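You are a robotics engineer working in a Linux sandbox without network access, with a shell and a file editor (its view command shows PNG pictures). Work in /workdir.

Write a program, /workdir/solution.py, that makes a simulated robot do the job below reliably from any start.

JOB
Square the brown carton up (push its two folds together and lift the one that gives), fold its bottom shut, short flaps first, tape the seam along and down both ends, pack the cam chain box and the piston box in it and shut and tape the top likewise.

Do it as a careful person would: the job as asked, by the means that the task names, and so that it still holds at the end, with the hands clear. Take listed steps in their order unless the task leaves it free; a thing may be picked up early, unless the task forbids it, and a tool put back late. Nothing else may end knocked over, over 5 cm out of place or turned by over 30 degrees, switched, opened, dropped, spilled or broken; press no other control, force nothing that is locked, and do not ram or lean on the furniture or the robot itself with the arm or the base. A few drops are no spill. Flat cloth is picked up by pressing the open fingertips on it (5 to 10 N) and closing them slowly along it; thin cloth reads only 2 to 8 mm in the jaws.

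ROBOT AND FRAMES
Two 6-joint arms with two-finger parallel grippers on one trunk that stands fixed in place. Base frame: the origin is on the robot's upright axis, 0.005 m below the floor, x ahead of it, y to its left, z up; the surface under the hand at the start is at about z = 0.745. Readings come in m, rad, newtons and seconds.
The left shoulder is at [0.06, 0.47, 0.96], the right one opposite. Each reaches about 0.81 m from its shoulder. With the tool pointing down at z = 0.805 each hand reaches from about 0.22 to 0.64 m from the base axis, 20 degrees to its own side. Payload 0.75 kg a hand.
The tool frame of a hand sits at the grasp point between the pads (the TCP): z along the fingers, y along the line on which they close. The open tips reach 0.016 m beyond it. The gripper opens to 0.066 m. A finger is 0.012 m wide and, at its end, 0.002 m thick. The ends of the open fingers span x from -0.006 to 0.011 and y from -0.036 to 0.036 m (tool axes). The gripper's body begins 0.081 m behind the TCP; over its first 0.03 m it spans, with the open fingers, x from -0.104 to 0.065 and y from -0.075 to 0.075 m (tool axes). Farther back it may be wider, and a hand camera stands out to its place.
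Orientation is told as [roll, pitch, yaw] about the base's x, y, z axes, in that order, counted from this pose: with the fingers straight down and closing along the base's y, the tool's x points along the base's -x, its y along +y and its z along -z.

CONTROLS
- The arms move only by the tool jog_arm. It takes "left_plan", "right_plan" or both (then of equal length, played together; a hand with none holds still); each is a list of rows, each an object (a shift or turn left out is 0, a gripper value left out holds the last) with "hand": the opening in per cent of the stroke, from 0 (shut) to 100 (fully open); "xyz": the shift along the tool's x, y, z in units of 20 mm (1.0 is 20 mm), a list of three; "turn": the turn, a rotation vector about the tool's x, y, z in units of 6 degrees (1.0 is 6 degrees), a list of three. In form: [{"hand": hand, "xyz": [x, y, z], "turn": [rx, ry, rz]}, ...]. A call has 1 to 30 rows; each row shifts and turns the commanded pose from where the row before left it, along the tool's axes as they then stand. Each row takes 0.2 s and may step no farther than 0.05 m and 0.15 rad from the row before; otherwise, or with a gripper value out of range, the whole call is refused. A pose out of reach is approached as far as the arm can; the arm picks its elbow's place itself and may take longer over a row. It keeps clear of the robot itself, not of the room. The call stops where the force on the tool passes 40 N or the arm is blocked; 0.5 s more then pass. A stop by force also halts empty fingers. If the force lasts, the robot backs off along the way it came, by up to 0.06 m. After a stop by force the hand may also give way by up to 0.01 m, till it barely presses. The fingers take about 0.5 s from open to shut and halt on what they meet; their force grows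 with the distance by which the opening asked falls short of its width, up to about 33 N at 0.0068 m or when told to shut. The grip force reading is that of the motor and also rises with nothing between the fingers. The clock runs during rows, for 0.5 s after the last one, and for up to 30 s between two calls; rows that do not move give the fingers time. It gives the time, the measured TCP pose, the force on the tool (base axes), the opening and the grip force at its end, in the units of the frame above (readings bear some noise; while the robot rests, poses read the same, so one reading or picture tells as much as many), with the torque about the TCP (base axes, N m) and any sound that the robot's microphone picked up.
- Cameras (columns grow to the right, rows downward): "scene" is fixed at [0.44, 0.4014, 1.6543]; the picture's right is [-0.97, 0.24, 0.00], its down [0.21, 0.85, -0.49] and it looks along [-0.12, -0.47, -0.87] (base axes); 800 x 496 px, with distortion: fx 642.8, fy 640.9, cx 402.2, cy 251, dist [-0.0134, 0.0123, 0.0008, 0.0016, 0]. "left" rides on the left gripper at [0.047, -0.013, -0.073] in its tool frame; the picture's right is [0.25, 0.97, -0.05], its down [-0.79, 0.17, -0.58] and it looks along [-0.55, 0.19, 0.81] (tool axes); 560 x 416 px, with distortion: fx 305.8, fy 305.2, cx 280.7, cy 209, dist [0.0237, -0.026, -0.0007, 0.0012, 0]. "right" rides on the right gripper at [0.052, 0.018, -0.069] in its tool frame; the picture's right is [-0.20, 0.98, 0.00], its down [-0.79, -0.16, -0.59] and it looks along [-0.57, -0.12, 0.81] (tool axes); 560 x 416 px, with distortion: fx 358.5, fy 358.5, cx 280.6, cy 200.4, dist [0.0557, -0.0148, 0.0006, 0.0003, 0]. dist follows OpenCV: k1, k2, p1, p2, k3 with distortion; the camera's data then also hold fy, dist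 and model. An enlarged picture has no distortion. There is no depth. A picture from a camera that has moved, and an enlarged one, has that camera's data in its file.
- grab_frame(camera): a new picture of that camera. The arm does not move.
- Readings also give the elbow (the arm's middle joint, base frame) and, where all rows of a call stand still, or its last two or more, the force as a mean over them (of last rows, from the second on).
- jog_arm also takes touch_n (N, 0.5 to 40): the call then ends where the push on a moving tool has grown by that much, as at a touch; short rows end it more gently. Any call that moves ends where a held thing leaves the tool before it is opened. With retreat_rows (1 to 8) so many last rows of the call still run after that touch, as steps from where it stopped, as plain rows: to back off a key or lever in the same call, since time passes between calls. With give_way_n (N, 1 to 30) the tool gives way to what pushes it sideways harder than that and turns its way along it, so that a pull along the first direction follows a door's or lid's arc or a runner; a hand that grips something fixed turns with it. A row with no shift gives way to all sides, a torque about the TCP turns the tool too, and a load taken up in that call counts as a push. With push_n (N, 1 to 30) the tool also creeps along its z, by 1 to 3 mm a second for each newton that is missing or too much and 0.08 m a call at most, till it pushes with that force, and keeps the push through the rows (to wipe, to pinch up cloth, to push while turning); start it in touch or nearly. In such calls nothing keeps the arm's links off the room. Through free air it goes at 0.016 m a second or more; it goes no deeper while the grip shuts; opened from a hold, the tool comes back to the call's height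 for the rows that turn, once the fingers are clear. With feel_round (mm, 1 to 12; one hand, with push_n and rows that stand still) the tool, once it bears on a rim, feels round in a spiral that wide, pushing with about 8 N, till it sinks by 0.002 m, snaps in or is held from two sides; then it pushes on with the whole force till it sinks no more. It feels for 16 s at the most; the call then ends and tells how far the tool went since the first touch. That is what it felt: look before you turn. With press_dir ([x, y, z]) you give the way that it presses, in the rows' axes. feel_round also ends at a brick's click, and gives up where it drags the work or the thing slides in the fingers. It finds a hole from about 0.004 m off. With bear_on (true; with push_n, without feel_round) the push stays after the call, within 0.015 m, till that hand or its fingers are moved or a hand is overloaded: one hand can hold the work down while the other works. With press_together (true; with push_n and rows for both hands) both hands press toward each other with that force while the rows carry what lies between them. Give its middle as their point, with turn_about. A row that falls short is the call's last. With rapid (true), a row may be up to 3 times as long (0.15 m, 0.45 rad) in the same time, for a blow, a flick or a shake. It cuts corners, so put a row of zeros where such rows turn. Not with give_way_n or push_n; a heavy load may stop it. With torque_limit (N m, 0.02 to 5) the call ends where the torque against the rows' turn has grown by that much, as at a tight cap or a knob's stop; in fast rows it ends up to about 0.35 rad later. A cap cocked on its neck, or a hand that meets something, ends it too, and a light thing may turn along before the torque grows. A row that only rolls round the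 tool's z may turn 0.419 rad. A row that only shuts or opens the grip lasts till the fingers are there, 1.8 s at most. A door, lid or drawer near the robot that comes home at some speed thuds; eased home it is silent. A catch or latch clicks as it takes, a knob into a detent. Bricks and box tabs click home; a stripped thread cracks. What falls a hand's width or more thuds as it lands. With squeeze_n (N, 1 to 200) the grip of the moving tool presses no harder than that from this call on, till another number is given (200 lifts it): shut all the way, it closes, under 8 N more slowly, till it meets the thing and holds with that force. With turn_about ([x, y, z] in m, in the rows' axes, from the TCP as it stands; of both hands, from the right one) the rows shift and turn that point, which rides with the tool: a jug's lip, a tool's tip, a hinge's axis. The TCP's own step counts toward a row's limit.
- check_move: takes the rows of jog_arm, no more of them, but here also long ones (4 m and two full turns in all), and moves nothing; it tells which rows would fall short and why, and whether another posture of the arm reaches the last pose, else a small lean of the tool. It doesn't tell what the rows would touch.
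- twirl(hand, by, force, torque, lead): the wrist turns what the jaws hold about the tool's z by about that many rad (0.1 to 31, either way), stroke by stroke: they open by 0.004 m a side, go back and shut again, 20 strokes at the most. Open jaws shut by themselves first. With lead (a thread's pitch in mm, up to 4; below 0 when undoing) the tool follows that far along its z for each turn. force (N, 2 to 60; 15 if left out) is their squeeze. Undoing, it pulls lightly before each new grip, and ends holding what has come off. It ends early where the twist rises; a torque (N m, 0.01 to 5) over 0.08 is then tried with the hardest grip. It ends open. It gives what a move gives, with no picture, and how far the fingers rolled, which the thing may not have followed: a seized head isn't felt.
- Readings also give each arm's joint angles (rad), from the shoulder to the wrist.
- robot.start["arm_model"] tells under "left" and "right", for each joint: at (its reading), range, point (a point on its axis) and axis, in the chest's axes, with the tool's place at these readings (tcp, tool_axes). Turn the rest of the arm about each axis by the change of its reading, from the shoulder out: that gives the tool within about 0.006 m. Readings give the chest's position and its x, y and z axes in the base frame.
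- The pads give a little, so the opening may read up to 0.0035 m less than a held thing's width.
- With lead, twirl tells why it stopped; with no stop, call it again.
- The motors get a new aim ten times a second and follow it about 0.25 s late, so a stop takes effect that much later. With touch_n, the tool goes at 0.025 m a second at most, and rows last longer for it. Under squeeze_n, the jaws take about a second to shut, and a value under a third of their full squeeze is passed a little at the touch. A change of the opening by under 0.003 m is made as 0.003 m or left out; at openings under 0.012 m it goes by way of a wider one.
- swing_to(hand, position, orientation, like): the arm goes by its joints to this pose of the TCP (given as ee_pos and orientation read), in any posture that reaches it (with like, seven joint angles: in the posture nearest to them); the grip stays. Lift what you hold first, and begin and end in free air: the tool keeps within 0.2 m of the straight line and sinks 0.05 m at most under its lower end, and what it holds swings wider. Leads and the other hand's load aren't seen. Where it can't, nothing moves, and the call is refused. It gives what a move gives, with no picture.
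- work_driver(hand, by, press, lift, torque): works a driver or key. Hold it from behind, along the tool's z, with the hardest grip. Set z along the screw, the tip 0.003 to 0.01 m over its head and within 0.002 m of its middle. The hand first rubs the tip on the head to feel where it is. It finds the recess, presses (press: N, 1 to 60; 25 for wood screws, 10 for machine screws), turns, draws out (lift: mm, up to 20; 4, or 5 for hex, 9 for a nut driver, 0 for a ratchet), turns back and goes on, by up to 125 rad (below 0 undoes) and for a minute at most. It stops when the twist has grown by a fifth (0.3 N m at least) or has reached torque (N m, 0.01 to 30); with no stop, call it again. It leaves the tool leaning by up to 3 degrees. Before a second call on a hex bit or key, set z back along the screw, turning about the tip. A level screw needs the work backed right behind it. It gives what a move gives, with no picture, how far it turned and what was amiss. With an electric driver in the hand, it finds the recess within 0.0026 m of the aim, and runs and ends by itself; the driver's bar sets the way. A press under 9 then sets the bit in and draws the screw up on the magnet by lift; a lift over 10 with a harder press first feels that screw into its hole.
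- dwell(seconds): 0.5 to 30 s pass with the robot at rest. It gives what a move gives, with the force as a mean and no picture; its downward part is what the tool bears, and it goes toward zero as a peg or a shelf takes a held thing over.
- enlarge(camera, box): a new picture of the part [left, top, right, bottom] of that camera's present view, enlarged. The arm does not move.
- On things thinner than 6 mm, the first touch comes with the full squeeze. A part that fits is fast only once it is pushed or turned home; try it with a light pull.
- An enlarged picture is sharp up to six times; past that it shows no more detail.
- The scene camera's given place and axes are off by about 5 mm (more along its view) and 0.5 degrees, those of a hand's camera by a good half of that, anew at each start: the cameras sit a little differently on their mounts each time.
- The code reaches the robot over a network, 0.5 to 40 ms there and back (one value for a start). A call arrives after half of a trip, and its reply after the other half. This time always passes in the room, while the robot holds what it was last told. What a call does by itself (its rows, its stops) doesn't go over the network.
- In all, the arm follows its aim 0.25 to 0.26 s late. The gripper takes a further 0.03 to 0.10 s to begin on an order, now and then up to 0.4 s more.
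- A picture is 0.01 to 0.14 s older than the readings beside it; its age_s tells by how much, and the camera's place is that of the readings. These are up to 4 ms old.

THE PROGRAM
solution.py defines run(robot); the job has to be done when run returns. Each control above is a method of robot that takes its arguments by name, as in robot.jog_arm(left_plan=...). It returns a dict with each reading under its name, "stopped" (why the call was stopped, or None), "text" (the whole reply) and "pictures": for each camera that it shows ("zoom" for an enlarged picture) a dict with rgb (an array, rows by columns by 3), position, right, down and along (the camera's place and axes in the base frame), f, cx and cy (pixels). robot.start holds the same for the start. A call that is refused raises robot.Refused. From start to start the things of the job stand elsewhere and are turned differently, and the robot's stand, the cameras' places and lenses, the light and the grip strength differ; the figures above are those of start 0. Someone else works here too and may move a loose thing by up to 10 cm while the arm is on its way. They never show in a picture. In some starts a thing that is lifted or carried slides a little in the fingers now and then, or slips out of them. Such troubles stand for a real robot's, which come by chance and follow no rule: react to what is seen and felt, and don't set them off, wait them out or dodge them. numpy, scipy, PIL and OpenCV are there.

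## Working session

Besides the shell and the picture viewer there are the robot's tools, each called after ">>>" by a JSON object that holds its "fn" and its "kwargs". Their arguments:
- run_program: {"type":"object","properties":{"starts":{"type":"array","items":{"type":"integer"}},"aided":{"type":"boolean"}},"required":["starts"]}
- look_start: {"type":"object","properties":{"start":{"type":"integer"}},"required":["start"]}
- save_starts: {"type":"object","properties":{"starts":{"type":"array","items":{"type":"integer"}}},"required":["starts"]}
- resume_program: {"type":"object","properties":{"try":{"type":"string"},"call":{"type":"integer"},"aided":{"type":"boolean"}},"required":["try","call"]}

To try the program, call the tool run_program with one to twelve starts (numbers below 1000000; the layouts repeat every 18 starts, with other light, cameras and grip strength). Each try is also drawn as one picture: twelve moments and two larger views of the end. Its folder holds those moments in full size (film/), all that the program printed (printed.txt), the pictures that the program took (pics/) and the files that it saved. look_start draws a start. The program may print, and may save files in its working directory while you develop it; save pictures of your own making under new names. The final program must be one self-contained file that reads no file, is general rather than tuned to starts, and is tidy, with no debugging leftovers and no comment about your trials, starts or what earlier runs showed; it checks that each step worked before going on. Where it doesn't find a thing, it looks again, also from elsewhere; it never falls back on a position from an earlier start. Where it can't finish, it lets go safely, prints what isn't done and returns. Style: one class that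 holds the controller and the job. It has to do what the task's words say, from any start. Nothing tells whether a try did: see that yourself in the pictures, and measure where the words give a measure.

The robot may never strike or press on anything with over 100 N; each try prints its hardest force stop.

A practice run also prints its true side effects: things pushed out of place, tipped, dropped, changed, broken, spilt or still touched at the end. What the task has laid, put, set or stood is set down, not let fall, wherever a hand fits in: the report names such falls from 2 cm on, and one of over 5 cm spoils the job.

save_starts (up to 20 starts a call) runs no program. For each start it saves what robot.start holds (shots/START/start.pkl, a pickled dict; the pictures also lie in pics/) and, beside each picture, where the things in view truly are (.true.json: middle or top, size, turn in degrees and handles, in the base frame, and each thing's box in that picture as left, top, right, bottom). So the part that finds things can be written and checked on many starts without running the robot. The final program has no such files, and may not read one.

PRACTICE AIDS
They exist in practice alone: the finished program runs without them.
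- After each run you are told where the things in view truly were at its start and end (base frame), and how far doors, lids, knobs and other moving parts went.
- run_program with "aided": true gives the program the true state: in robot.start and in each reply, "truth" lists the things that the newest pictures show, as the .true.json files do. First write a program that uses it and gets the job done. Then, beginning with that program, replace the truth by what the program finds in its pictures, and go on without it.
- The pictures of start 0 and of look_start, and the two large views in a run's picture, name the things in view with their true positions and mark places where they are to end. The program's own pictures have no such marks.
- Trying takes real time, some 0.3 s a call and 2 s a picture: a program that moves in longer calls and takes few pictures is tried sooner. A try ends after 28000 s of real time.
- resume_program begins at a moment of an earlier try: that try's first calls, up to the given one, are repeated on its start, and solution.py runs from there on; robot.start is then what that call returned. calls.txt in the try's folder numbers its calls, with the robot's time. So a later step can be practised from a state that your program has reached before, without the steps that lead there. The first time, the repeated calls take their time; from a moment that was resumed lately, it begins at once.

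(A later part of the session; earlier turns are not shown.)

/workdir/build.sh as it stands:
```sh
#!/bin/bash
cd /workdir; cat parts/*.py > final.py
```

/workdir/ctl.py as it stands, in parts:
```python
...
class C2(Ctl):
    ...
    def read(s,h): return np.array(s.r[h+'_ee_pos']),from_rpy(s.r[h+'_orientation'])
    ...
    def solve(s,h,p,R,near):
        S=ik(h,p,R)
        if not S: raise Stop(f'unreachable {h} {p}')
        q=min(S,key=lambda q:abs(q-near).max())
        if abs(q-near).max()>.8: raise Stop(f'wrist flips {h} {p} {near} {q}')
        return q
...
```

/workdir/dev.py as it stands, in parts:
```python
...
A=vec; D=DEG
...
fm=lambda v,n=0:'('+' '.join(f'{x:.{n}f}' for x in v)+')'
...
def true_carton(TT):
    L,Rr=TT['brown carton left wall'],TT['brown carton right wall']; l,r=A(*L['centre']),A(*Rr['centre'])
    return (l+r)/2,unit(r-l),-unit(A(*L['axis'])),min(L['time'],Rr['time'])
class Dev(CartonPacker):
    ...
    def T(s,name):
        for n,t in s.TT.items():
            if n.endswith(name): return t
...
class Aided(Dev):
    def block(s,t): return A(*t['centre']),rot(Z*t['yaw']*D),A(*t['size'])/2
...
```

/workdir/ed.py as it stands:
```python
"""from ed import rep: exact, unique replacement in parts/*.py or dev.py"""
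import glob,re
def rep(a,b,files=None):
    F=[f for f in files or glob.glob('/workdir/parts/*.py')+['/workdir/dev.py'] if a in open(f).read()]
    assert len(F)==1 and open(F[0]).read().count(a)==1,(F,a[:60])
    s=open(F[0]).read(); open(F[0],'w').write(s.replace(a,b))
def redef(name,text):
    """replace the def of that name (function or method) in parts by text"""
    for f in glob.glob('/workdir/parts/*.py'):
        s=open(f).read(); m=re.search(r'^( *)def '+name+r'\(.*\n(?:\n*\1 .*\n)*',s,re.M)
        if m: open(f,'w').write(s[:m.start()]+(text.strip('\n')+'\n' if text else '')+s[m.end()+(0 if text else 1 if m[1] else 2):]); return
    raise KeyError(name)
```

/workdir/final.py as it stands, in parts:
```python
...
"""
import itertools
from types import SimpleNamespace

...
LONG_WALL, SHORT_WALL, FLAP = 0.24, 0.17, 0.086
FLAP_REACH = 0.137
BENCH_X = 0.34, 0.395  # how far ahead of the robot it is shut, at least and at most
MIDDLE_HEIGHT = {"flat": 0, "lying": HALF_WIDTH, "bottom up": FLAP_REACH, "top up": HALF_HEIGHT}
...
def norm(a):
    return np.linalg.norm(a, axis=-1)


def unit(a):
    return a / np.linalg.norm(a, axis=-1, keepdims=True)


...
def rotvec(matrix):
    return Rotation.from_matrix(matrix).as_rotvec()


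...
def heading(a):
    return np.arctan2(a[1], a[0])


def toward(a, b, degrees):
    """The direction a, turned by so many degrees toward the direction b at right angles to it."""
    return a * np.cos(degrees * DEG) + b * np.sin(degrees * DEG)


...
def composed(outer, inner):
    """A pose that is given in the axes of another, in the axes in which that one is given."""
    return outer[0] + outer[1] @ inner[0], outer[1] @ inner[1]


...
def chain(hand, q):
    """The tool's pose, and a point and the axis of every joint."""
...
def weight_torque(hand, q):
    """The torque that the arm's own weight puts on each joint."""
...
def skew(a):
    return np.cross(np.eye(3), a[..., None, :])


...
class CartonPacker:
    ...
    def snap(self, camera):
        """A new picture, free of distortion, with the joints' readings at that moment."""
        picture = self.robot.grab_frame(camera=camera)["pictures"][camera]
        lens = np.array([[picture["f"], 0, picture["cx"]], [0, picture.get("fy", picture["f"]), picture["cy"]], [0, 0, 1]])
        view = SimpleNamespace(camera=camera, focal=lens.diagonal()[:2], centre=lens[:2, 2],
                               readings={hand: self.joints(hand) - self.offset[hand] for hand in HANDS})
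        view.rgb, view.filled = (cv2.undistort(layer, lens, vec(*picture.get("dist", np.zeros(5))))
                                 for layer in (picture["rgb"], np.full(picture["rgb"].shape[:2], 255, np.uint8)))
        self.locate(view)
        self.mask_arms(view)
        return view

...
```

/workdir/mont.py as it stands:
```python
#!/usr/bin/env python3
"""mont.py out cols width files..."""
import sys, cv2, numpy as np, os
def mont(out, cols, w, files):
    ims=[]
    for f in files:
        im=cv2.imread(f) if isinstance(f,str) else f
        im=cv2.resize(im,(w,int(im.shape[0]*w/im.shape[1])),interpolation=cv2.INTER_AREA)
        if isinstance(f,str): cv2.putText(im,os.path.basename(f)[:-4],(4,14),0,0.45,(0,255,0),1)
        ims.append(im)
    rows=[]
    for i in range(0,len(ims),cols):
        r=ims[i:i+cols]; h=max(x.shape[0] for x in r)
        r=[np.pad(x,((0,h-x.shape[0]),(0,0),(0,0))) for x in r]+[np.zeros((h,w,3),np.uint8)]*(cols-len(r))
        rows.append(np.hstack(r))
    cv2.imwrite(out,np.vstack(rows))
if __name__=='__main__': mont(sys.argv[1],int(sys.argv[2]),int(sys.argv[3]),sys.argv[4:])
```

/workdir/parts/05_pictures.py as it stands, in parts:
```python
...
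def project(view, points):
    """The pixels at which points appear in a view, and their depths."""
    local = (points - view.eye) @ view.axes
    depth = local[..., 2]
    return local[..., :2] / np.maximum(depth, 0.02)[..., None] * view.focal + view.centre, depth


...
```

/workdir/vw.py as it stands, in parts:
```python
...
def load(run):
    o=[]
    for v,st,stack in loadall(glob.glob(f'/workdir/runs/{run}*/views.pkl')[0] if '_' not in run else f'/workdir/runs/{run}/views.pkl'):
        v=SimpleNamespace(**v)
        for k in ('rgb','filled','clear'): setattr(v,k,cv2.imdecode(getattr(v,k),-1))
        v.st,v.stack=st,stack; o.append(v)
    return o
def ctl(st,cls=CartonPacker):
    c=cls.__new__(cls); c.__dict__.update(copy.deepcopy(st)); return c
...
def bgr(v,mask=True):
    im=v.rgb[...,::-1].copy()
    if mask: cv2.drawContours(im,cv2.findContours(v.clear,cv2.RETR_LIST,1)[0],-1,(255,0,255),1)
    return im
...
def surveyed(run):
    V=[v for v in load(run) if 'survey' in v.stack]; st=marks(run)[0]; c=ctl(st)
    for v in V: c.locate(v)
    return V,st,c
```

View /workdir/view/a.png

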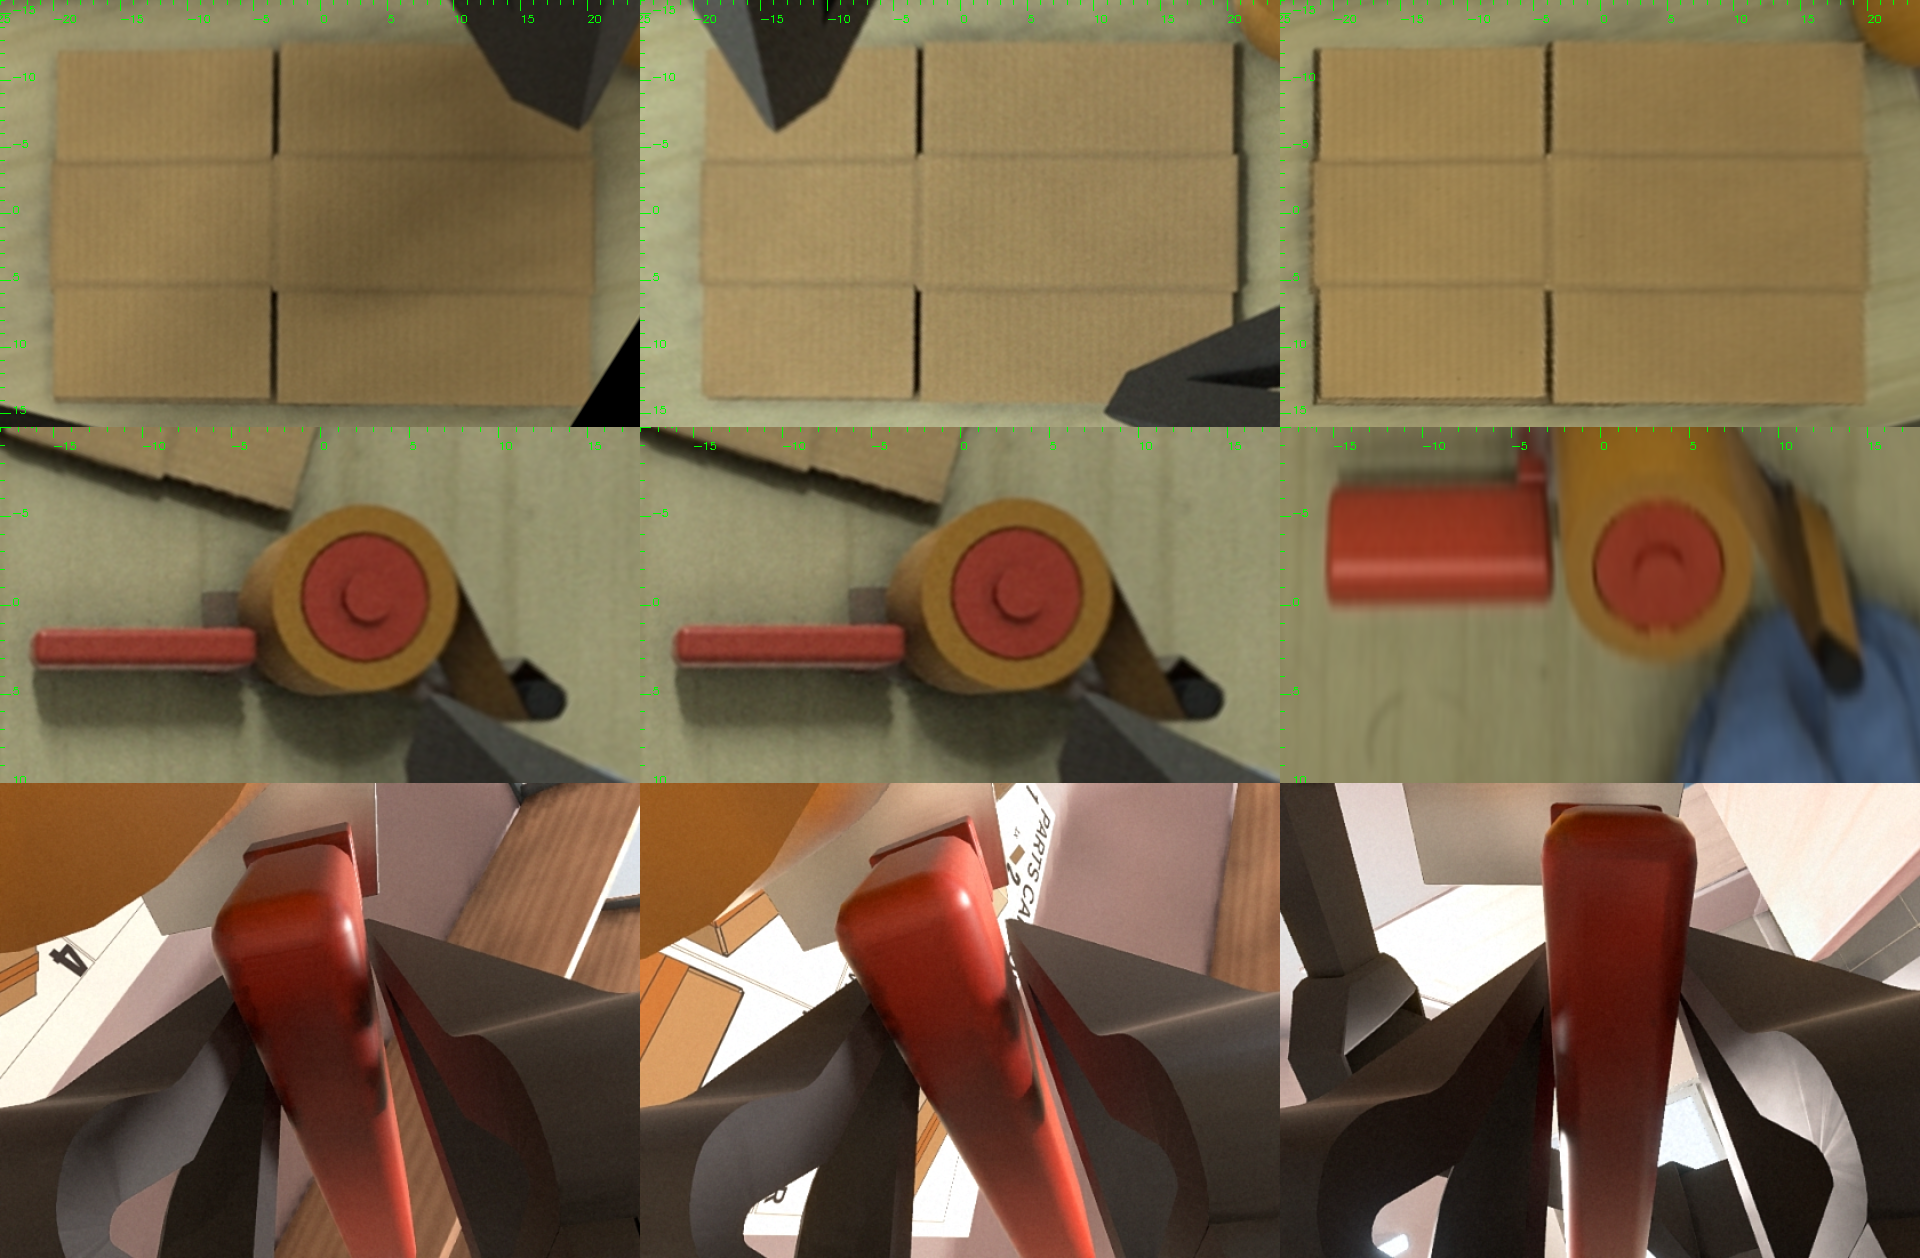

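```bash
cd /workdir && python3 - <<'E'
from ed import *
s=open('parts/05_pictures.py').read()
s=s.rstrip('\n')+'''


def edge_distances(view):
    """For each of twelve directions, how far every pixel is from an edge that runs about that way."""
    if view.edges is None:
        red, green, blue = cv2.split(np.log(view.rgb.astype("f4") + 12))
        layers = [cv2.GaussianBlur(layer, (0, 0), blur) for layer, blur in
                  (((red + green + blue) / 3, 0.8), (2.5 * (red - green), 1.2), (1.5 * (green - blue), 1.2))]
        slopes = np.array([cv2.Sobel(layer, -1, 1, 0) + 1j * cv2.Sobel(layer, -1, 0, 1) for layer in layers]) / 8
        slope = np.sqrt((slopes ** 2).sum(0)) * 1000
        weakest = max(12, 2.5 * np.median(abs(slope[view.clear > 0])))
        found = (cv2.Canny(slope.real.astype("i2"), slope.imag.astype("i2"), weakest, 2 * weakest, L2gradient=True) > 0) & (view.clear > 0)
        view.edges = np.array([cv2.distanceTransform(np.uint8(~found | (abs(np.cos(np.angle(slope) - way)) > 0.27)), cv2.DIST_L2, 3)
                               for way in np.arange(12) * np.pi / 12], "f2")
    return view.edges


def hidden(eye, points, blocks):
    """Which points lie behind one of the blocks."""
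    behind = np.zeros(len(points), bool)
    for middle, rotation, half in blocks:
        start, ray = (eye - middle) @ rotation, (points - eye) @ rotation + 1e-12
        crossings = (np.multiply.outer((-1, 1), half - 0.0003)[:, None] - start) / ray
        enters, leaves = crossings.min(0).max(1), crossings.max(0).min(1)
        behind |= (0 < enters) & (enters < np.minimum(leaves, 1))
    return behind


def lookup(layer, pixels):
    column, row = np.moveaxis(np.rint(np.clip(pixels, 0, vec(*layer.shape[1::-1]) - 1)).astype(int), -1, 0)
    return layer[row, column]


def sighted(view, shape):
    """Which strokes of a shape show in a view, and their directions and weights there."""
    strokes, blocks = shape
    ends, depth = project(view, strokes)
    run = ends[:, 1] - ends[:, 0]
    shown = (depth.min(1) > 0.03) & ~hidden(view.eye, strokes.mean(1), blocks)
    way = np.rint(np.arctan2(run[:, 1], run[:, 0]) * 12 / np.pi).astype(int) % 12
    return shown, way[shown], np.minimum(norm(run), 10)[shown]


def support(view, pixels, way, reach):
    """From 1 for a stroke on an edge to 0 for one that is so many pixels off, and whether its pixel is clear."""
    edges = edge_distances(view)
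    column, row = np.moveaxis(np.rint(np.clip(pixels, 0, vec(*view.clear.shape[::-1]) - 1)).astype(int), -1, 0)
    return np.maximum(1 - edges[way, row, column].astype("f4") / reach, 0), view.clear[row, column]


def agreement(views, shape):
    """The share of a shape's outline that lies on edges in the views, and how many pixels of it can be seen."""
    met = seen = 0
    for view in views:
        shown, way, weight = sighted(view, shape)
        near, clear = support(view, project(view, shape[0][shown].mean(1))[0], way, 2.2)
        met, seen = met + weight @ (clear * (near > 0)), seen + weight @ clear
    return met / (seen + 30), seen


def refine(views, model, values, spread):
    """The values near these with which the shape model(values) lies best on the views' edges."""
    random, values, spread = np.random.default_rng(0), vec(*values), vec(*spread)
    for scale, reach in ((1, 10), (0.5, 6), (0.25, 3.5), (0.12, 2.5)):
        shape = model(values)
        middles = np.array([model(values + step)[0].mean(1) for step in np.vstack([0 * spread, np.diag(0.1 * spread)])])
        parts = []
        for view in views:
            shown, way, weight = sighted(view, shape)
            pixels = project(view, middles[:, shown])[0]
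            parts.append((view, pixels[0], (pixels[1:] - pixels[0]) / 0.1, way, weight * lookup(view.clear, pixels[0])))
        mean, variance = np.zeros(len(values)), np.eye(len(values)) * scale ** 2
        for _ in range(4):
            tries = random.multivariate_normal(mean, variance, 120)
            score = sum(support(view, pixels + np.tensordot(tries, slope, 1), way, reach)[0] @ weight
                        for view, pixels, slope, way, weight in parts) - (tries ** 2).sum(1)
            best = tries[np.argsort(-score)[:15]]
            mean, variance = best.mean(0), 0.85 * (best - mean).T @ (best - mean) / len(best) + 0.15 * variance
        values = values + mean * spread
    return values


def sweep(views, model, seeds, reach, step, count):
    """The most promising values: each seed is shifted over a grid of its first two values, x and y."""
    grid = np.array(list(itertools.product(*(np.arange(-half, half + 1e-6, step) for half in reach), [0])))
    found = []
    for seed in seeds:
        shape, score = model(seed), 0
        for view in views:
            shown, way, weight = sighted(view, shape)
            few = slice(None, None, len(way) // 80 + 1)
            pixels, depth = project(view, shape[0][shown][few].mean(1) + grid[:, None])
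            near, clear = support(view, pixels, way[few], 2 + step * view.focal[0] / np.maximum(depth, 0.2))
            score = score + (clear * (near - 0.2)) @ weight[few] * few.step
        found += [(score[k], vec(*(seed[:2] + grid[k, :2]), *seed[2:])) for k in np.argsort(-score)[:2]]
    return [values for _, values in sorted(found, key=lambda entry: -entry[0])[:count]]


# ---------------------------------------------------------------------------------- shapes
# A shape is a pair: short strokes (n, 2, 3) along a thing's edges, and the blocks that it is made of.
@functools.cache
def cube_strokes(counts):
    """Strokes along the edges of the cube from -1 to 1: so many on each edge along x, y and z."""
    return np.array([np.roll([(start, a, b), (start + 2 / count, a, b)], axis, 1) for axis, count in enumerate(counts)
                     for a in (-1, 1) for b in (-1, 1) for start in np.linspace(-1, 1, count, endpoint=False)])


def block_strokes(block, counts):
    middle, rotation, half = block
    return middle + (cube_strokes(counts) * half) @ rotation.T


def carton_shape(pose, corner, folds):
    """The carton with its flaps along z, this angle between its walls and its 2 x 4 flaps folded by these angles."""
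    (middle, axes), plates = pose, []
    across = toward(axes[:, 0], axes[:, 1], corner)
    corners = [middle + a * LONG_WALL / 2 * axes[:, 0] + b * SHORT_WALL / 2 * across for a, b in ((-1, -1), (1, -1), (1, 1), (-1, 1))]
    for a, b, hinge, pair in zip(corners, np.roll(corners, -1, 0), HINGES * 2, np.transpose(folds)):
        along, half = unit(b - a), norm(b - a) / 2
        out = np.cross(along, axes[:, 2])
        plates.append(((a + b + CARD * out) / 2, np.c_[along, axes[:, 2], out], vec(half, hinge, CARD / 2)))
        for end, fold in zip((axes[:, 2], -axes[:, 2]), pair):
            up, face = toward(end, -out, fold), toward(out, end, fold)
            plates.append(((a + b + FLAP * up + CARD * face) / 2 + hinge * end, np.c_[along, up, face], vec(half - 0.002, FLAP / 2, CARD / 2)))
    return np.vstack([block_strokes(plate, (14, 6, 0)) for plate in plates]), plates


'''
open('parts/05_pictures.py','w').write(s)
rep('import itertools\n','import functools\nimport itertools\n')
rep('FLAP_REACH = 0.137\n','CARD, FLAP_REACH = 0.0035, 0.137\nHINGES = 0.0505, 0.047  # of the long flaps and of the short ones\n')
rep("focal=lens.diagonal()[:2], centre=lens[:2, 2],","focal=lens.diagonal()[:2], centre=lens[:2, 2], edges=None,")
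rep("v.st,v.stack=st,stack;","v.st,v.stack,v.edges=st,stack,None;",['vw.py'])
E
cat >> vw.py <<'E'
def draw(v,shape=None,edges=True):
    im=bgr(v,False)
    if edges: im[edge_distances(v).min(0)==0]=(255,255,0)
    if shape is not None:
        sh,way,w=sighted(v,shape); e=project(v,shape[0][sh])[0]; near,cl=support(v,e.mean(1),way,2.2)
        for (a,b),n,c in zip(e,near,cl):
            if c: cv2.line(im,(a*16).astype(int),(b*16).astype(int),(0,255,0) if n>0 else (0,0,255),1,8,4)
    return im
E
python3 - <<'E'
from vw import *
flat=lambda p:carton_shape((A(*p[:3]),rot(Z*p[3]*D)@rot(X*90*D)),2,np.zeros((2,4)))
ims=[]
for n in (12,14,5):
    V,st,c=surveyed(f'074_start{n}'); m,u,t,_=true_carton(st['TT']); p0=A(*m,heading(u)/D); t=time.time()
    p=refine(V,flat,p0,(.006,.006,.004,1.5)); print(n,(p-p0)*A(1e3,1e3,1e3,1),agreement(V,flat(p)),time.time()-t)
    print(' '.join(fm((refine([v],flat,p,(.003,.003,0,.5))-p)[:2]*1e3,1) for v in V))
    ims+=[draw(V[i],flat(p)) for i in (0,9,18)]
mont('view/a.png',3,640,ims)
E
```

```text
12 [-4.8189 -0.7354 -6.9213  0.1031] (np.float64(0.5622686839995719), np.float64(35204.02037795662)) 2.199786901473999
(-0.6 -0.2) (-1.9 2.3) (-1.0 -0.1) (1.7 -1.0) (0.4 1.2) (-1.0 0.0) (-0.7 1.4) (0.6 0.9) (0.4 3.8) (-0.7 -0.3) (-0.2 -2.1) (1.6 0.0) (1.1 -0.8) (0.3 0.1) (-0.3 4.4) (-0.0 0.2) (1.5 -0.9) (0.5 0.0) (0.4 0.8)
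14 [ 2.8808 -0.2354  0.9895  0.0468] (np.float64(0.5305969791444571), np.float64(26601.637127137386)) 2.0928821563720703
(-0.0 0.5) (-2.7 3.4) (-0.0 1.5) (-0.5 -0.1) (0.6 0.8) (0.1 -0.8) (-0.3 0.1) (-1.1 2.3) (0.5 3.0) (-0.3 -0.3) (-0.8 -1.0) (0.2 0.3) (1.4 -0.2) (0.7 0.1) (-0.4 0.5) (0.2 -0.3) (-1.4 -7.4) (0.6 0.6) (-0.1 -0.1)
5 [0.5914 0.9938 1.6586 0.1326] (np.float64(0.5770976724346567), np.float64(32488.993844551936)) 2.0591671466827393
(0.3 -0.6) (-0.7 1.9) (-0.1 -0.3) (-1.8 0.2) (0.4 0.1) (-2.6 6.8) (-0.9 2.3) (-1.3 0.6) (0.1 0.6) (-1.1 -1.1) (1.7 -0.5) (2.2 -1.0) (0.6 -0.1) (0.8 -0.8) (1.4 2.4) (0.7 1.5) (1.7 -0.7) (0.9 2.5) (0.3 0.6)
```

View /workdir/view/a.png

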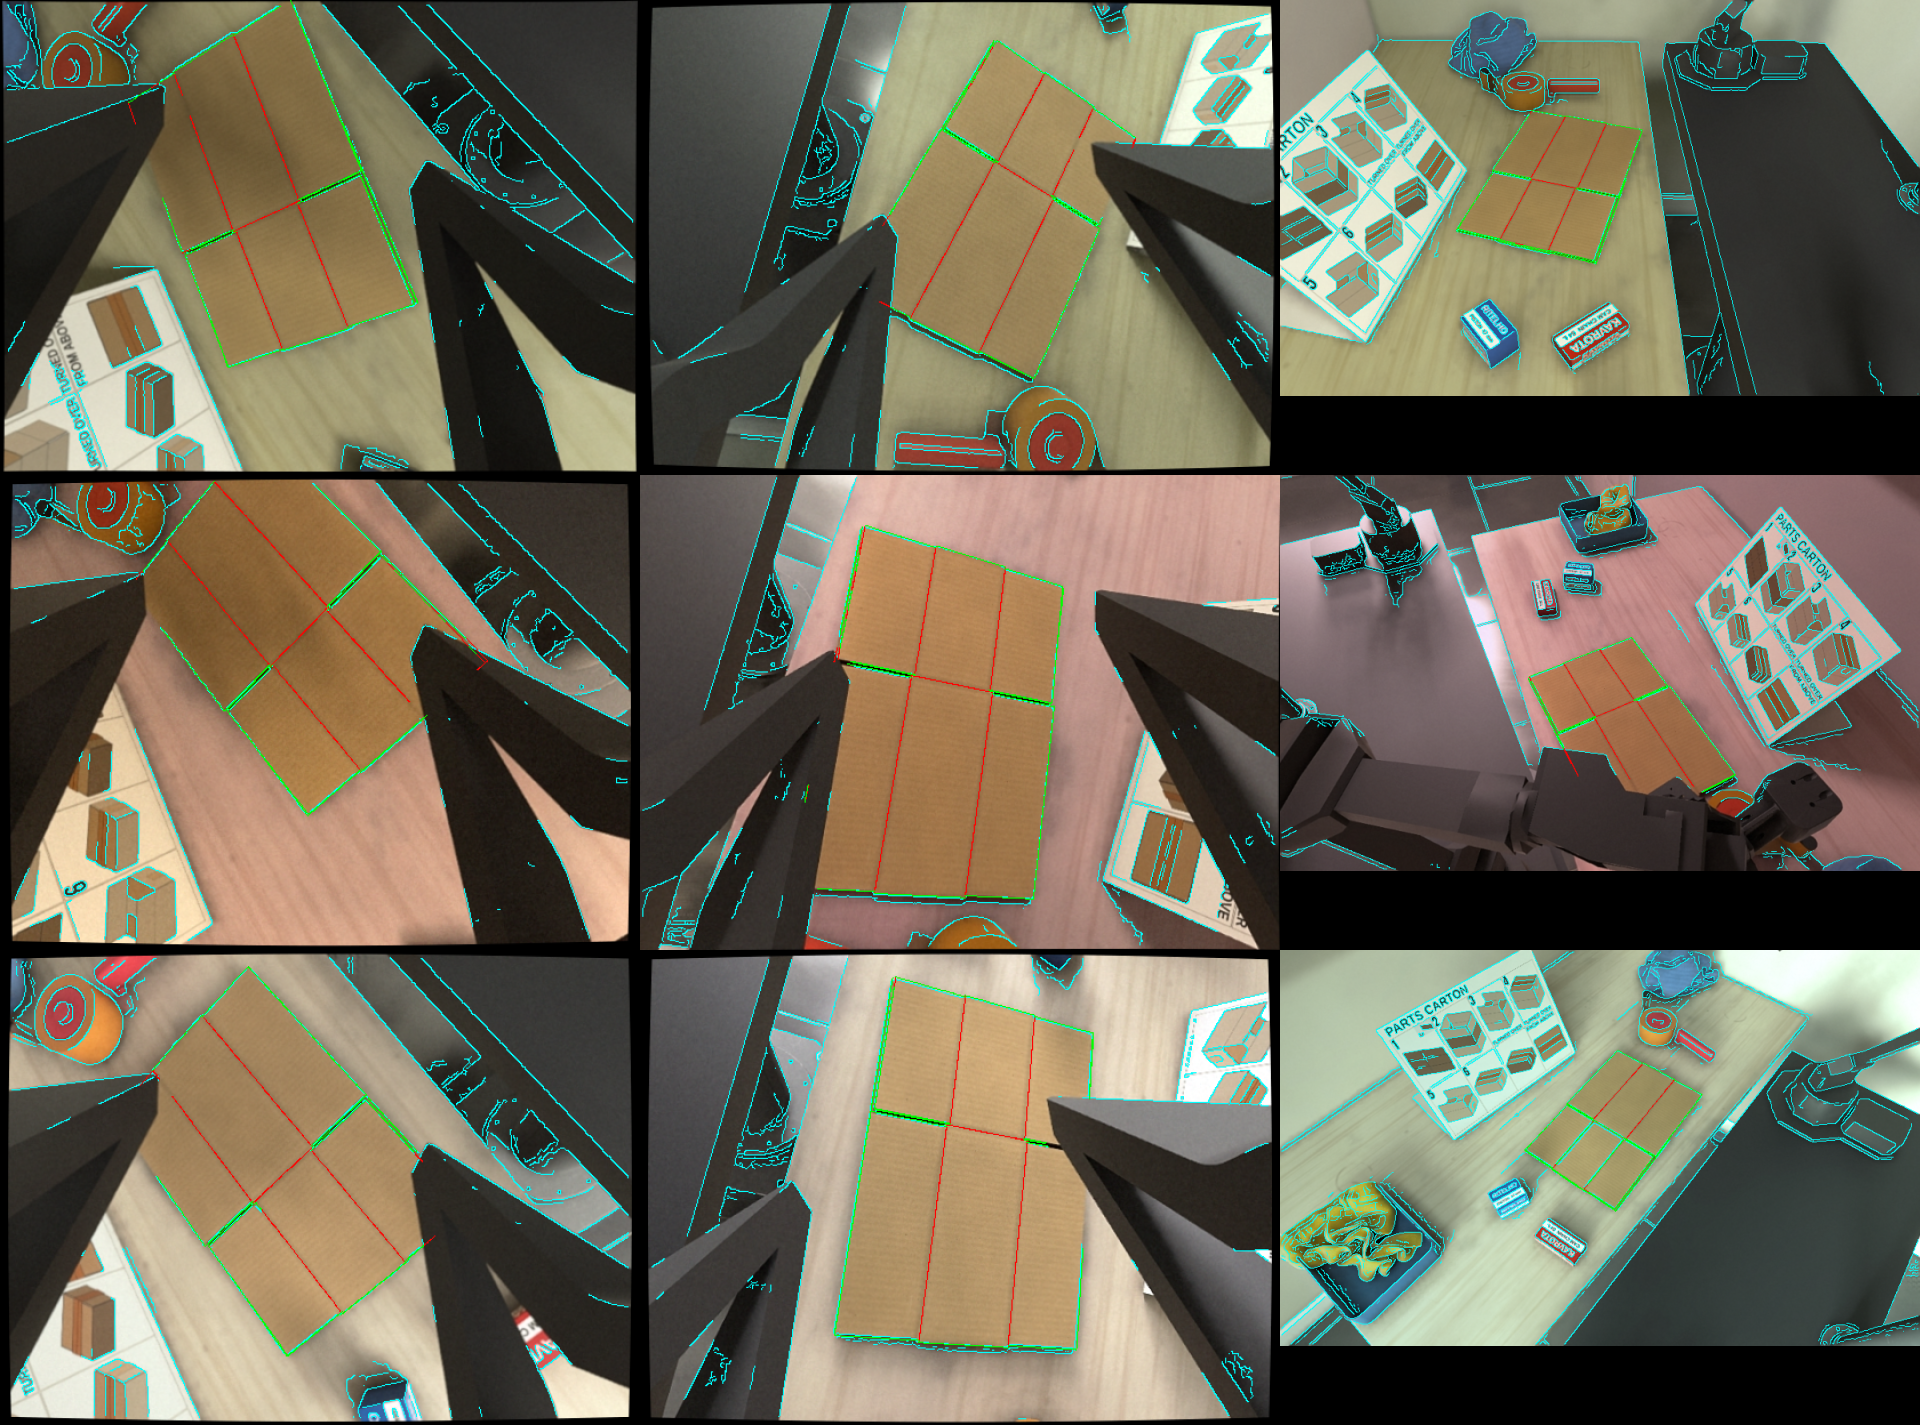

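```bash
cd /workdir && cat > gauge.py <<'E'
from vw import *
def old_views(run,c):
    V=[]
    for f in sorted(glob.glob(f'runs/{run}/v*.pkl')):
        pic,r=pickle.load(open(f,'rb')); cam=f.split('_')[-1][:-4]
        class Rb:
            def grab_frame(camera): return {'pictures':{cam:pic}}
        c.robot=Rb; c.reply=r; V.append(c.snap(cam))
    return V
flat=lambda p:carton_shape((A(*p[:3]),rot(Z*p[3]*D)@rot(X*90*D)),2,np.zeros((2,4)))
def flat7(p):
    s,b=flat(p); m=A(*p[:3]); R=rot(A(p[4],p[5],0)*D); k=1+p[6]
    return m+k*(s-m)@R.T,[(m+k*R@(a-m),R@r,h*k) for a,r,h in b]
if __name__=='__main__':
  for n in (12,14,5):
    V0,st,c=surveyed(f'074_start{n}'); m,u,t,_=true_carton(st['TT']); p0=A(*m,heading(u)/D); print(n,st['reply']['chest position'],st['reply']['chest axes'])
    c=ctl(V0[0].st); V=old_views(f'015_start{n}',c)
    S=pickle.load(open(f'runs/015_start{n}/sfm.pk','rb')); W=[]
    for v,R,C,k in zip(V,S['R'],S['C'],S['cnt']):
        v.eye,v.axes=C,R
        if k>35: W.append(v)
    p=np.r_[p0,0,0,0]
    for sp in (3,1,.3): p=refine(W,flat7,p,sp*A(.006,.006,.006,1,.7,.7,.007))
    print((p-np.r_[p0,0,0,0]),agreement(W,flat7(p)))
    Rg=rot(Z*p0[3]*D)@(rot(A(p[4],p[5],0)*D)@rot(Z*p[3]*D)).T; out=[]
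    for v in W:
        if v.camera in HANDS: out.append((v.camera,v.readings[v.camera],m+Rg@(v.eye-p[:3])/(1+p[6]),Rg@v.axes,c.mount[v.camera]))
    pickle.dump((m,out),open(f'view/gauge{n}.pk','wb'))
E
python3 gauge.py; cat > gauge2.py <<'E'
from vw import *
def fit(n,keys,free):
    m,S=pickle.load(open(f'view/gauge{n}.pk','rb')); M=[];y=[]
    for h,q,C,R,mt in S:
        (p,Rt),pts,ax=chain(h,q); C0,R0=composed((p,Rt),mt); J=np.c_[np.cross(ax,C0-pts),ax].T; G=weight_torque(h,q)
        F={'off':J*.03,'mount':np.kron(np.eye(2),Rt)*.004,'flex':J*G*.01,'play':J*np.tanh(G/.03)*.01,'base':np.block([[np.eye(3),-skew(C0-SHOULDER[h])],[np.zeros((3,3)),np.eye(3)]])*.005,
           'len':np.r_[np.c_[unit(pts[2]-pts[1]),unit(pts[3]-pts[2])],np.zeros((3,2))]*.003,'gain':J*q*.01}
        f=np.hstack([F[k] for k in keys]); g=np.block([[np.eye(3)*(1 if free else .0005),-skew(C-m)*(1 if free else .002),(C-m)[:,None]*(1 if free else .002)],[np.zeros((3,3)),np.eye(3)*(1 if free else .002),np.zeros((3,1))]])
        w=1/A(.0012,.0012,.0012,.003,.003,.003)
        M.append(np.c_[g,f*(h=='left'),f*(h=='right')]*w[:,None]); y.append(np.r_[C-C0,rotvec(R@R0.T)]*w)
    M=np.vstack(M); y=np.hstack(y); w=np.ones(len(y))
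    for _ in range(5): x=np.linalg.solve(M.T*w@M+np.eye(M.shape[1]),M.T@(w*y)); w=1/(1+(M@x-y)**2/4)
    sc={'off':30,'mount':4,'flex':10,'play':10,'base':5,'len':3,'gain':10}; i=7; s=''
    for h in HANDS:
        for k in keys:
            d=F[k].shape[1]; s+=f' {h[0]}.{k}'+fm(x[i:i+d]*sc[k],1) if k==keys[-1] else ''; i+=d
    print(n,free,keys[-1],'chi %.2f'%np.mean(abs(M@x-y)),fm(x[:7]*1e3,1) if free else '',s)
for n in (12,14,5):
    for k in ([],['flex'],['play'],['base'],['len'],['gain']):
        for free in (1,0): fit(n,['mount','off']+k,free)
E
python3 gauge2.py
```

```text
12 [-0.0, 0.0, 0.9599] [[1.0, 0.0, 0.0], [0.0, 1.0, 0.0], [0.0, 0.0, 1.0]]
[-0.0028  0.0001 -0.0063 -0.2185  0.3334  1.0176  0.0144] (np.float64(0.5425722792835735), np.float64(136976.72497919065))
14 [0.0, 0.0001, 0.96] [[1.0, 0.0, 0.0], [0.0, 1.0, 0.0], [0.0, 0.0, 1.0]]
[-0.0009 -0.0027 -0.0061 -0.3838  0.3452  0.312   0.0073] (np.float64(0.5267300865453209), np.float64(97754.33709607416))
5 [0.0, 0.0001, 0.96] [[1.0, 0.0, 0.0], [0.0, 1.0, 0.0], [0.0, 0.0, 1.0]]
[ 0.0011  0.0015 -0.0038 -0.3747  0.5679 -0.5854  0.0009] (np.float64(0.561707079496772), np.float64(109442.56121021803))
12 1 off chi 0.54 (3.4 1.3 8.6 1.5 -14.9 2.2 -6.7)  l.off(-8.3 20.1 -3.2 27.7 8.4 -37.3) r.off(17.3 17.1 -1.7 -60.1 14.6 -11.2)
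12 0 off chi 0.72   l.off(-6.8 18.2 -5.9 29.5 8.8 -35.3) r.off(16.2 17.1 -6.1 -62.3 15.0 -13.9)
12 1 flex chi 0.48 (4.3 2.0 9.0 2.3 -16.5 2.7 -6.0)  l.flex(0.0 0.0 -1.0 -1.3 -0.3 -1.0) r.flex(0.0 0.1 -0.3 7.2 4.4 4.8)
12 0 flex chi 0.69   l.flex(0.0 0.0 -1.3 -9.1 -3.4 -6.6) r.flex(0.0 0.1 -0.8 -0.4 0.2 2.7)
12 1 play chi 0.49 (4.2 1.7 8.9 2.1 -16.3 2.5 -6.0)  l.play(0.0 2.0 -0.2 -0.4 -0.3 -0.1) r.play(0.0 1.7 -0.1 2.9 0.8 0.6)
12 0 play chi 0.70   l.play(0.0 1.8 -0.5 -2.8 -1.1 -0.6) r.play(0.0 1.7 -0.6 0.1 -0.0 0.3)
12 1 base chi 0.42 (5.8 1.2 6.4 0.9 -14.7 3.0 -2.6)  l.base(0.5 -1.9 0.6 2.0 -3.4 -0.3) r.base(-0.5 1.9 -0.6 -2.6 2.9 0.4)
12 0 base chi 0.42   l.base(1.9 -2.1 2.8 2.6 -14.4 -0.2) r.base(3.6 1.9 1.1 -2.2 -8.3 0.5)
12 1 len chi 0.49 (3.2 0.1 7.3 0.8 -14.9 1.1 -8.0)  l.len(1.5 0.2) r.len(2.2 2.5)
12 0 len chi 0.62   l.len(3.7 -0.1) r.len(5.2 1.5)
12 1 gain chi 0.52 (3.3 1.0 8.9 1.3 -15.0 1.8 -7.4)  l.gain(0.5 2.7 2.1 -0.1 -0.2 -0.0) r.gain(-0.8 1.5 2.8 -0.5 -0.7 0.1)
12 0 gain chi 0.71   l.gain(-0.5 1.6 1.4 0.2 0.0 -0.3) r.gain(-1.9 0.6 1.4 -0.1 -0.5 0.0)
14 1 off chi 1.00 (-3.4 1.0 1.6 0.6 6.7 -2.1 -9.0)  l.off(5.4 0.3 -3.3 -4.2 -5.0 -15.2) r.off(18.4 1.5 -7.1 -52.7 -3.1 -25.9)
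14 0 off chi 1.03   l.off(3.0 -1.2 -0.8 -5.1 -4.8 -16.7) r.off(20.1 0.1 -4.3 -51.6 -3.0 -24.2)
14 1 flex chi 0.96 (-2.8 1.4 1.7 0.9 5.7 -1.6 -9.1)  l.flex(0.0 -0.0 0.6 -4.9 2.3 7.4) r.flex(0.0 -0.0 0.4 5.7 6.0 6.1)
14 0 flex chi 0.99   l.flex(0.0 -0.1 1.0 -3.1 3.1 9.9) r.flex(0.0 0.1 0.6 7.8 6.5 7.7)
14 1 play chi 0.94 (-2.3 1.5 1.9 0.9 5.1 -1.3 -8.9)  l.play(0.0 0.0 -0.3 -1.9 1.1 1.3) r.play(0.0 0.1 -0.6 4.3 1.9 0.7)
14 0 play chi 0.97   l.play(0.0 -0.1 -0.1 -1.5 1.4 1.6) r.play(0.0 -0.0 -0.4 4.9 2.3 1.2)
14 1 base chi 0.95 (-2.2 2.4 2.2 -1.7 6.3 2.0 -9.0)  l.base(0.5 0.1 2.5 -1.2 -1.7 0.0) r.base(-0.5 -0.1 -2.5 -1.0 2.3 0.4)
14 0 base chi 0.96   l.base(-1.8 0.6 4.4 -2.1 2.7 0.1) r.base(-0.9 1.6 0.6 -2.7 6.5 0.5)
14 1 len chi 0.97 (-2.7 2.3 1.8 -0.8 6.8 0.1 -9.7)  l.len(1.8 -0.5) r.len(-1.7 0.2)
14 0 len chi 1.01   l.len(2.1 -1.3) r.len(-0.4 0.1)
14 1 gain chi 0.94 (-3.4 0.8 1.1 1.0 6.1 -2.1 -7.4)  l.gain(-2.4 -4.2 -4.0 -0.2 -2.0 -1.5) r.gain(-4.5 -3.4 -3.2 -1.3 -0.9 -0.6)
14 0 gain chi 0.97   l.gain(-4.1 -6.1 -5.7 -0.2 -2.7 -1.5) r.gain(-4.6 -3.6 -4.2 -1.7 -0.9 -0.6)
5 1 off chi 0.86 (0.1 1.9 -0.8 2.8 5.4 -0.2 -4.3)  l.off(15.0 -1.4 -2.7 -38.2 7.2 -34.0) r.off(9.8 -5.5 -4.6 -31.8 16.1 -1.2)
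5 0 off chi 0.87   l.off(15.9 -1.9 -0.8 -38.3 7.0 -34.0) r.off(11.4 -4.5 -5.3 -31.3 16.1 -0.1)
5 1 flex chi 0.78 (0.6 2.4 -0.8 3.5 4.5 0.2 -3.5)  l.flex(0.0 -0.1 2.0 -6.0 -4.8 0.2) r.flex(0.0 -0.3 1.7 9.3 5.0 -1.8)
5 0 flex chi 0.79   l.flex(0.0 -0.1 2.2 -4.6 -4.2 1.4) r.flex(0.0 -0.6 2.0 9.4 5.3 -1.8)
5 1 play chi 0.79 (0.3 2.7 -1.0 3.5 5.6 0.5 -4.2)  l.play(0.0 -0.1 -0.3 -2.9 -1.2 -0.0) r.play(0.0 -0.6 -0.4 3.2 1.2 -0.6)
5 0 play chi 0.82   l.play(0.0 -0.2 -0.0 -2.4 -0.9 0.1) r.play(0.0 -0.5 -0.6 3.4 1.3 -0.5)
5 1 base chi 0.79 (0.3 2.9 0.2 0.6 5.3 2.3 -5.7)  l.base(1.0 0.6 1.7 -0.9 -4.4 0.3) r.base(-1.0 -0.6 -1.7 -0.6 4.4 0.2)
5 0 base chi 0.80   l.base(0.8 1.8 3.0 -0.4 -0.7 0.4) r.base(0.9 1.2 -0.7 -0.4 8.1 0.3)
5 1 len chi 0.84 (0.1 1.7 0.3 1.5 5.5 0.4 -3.8)  l.len(-0.2 -0.7) r.len(-1.8 0.9)
5 0 len chi 0.85   l.len(-0.4 -1.2) r.len(-1.3 1.2)
5 1 gain chi 0.80 (-0.3 0.3 -1.3 2.1 5.0 -1.2 -1.2)  l.gain(-2.5 -4.4 -5.2 0.2 -0.8 -0.7) r.gain(-5.8 -5.9 -2.1 -0.6 -2.5 -1.0)
5 0 gain chi 0.81   l.gain(-2.9 -5.0 -5.5 0.1 -1.1 -0.6) r.gain(-5.7 -6.3 -2.0 -0.6 -2.9 -1.0)
```

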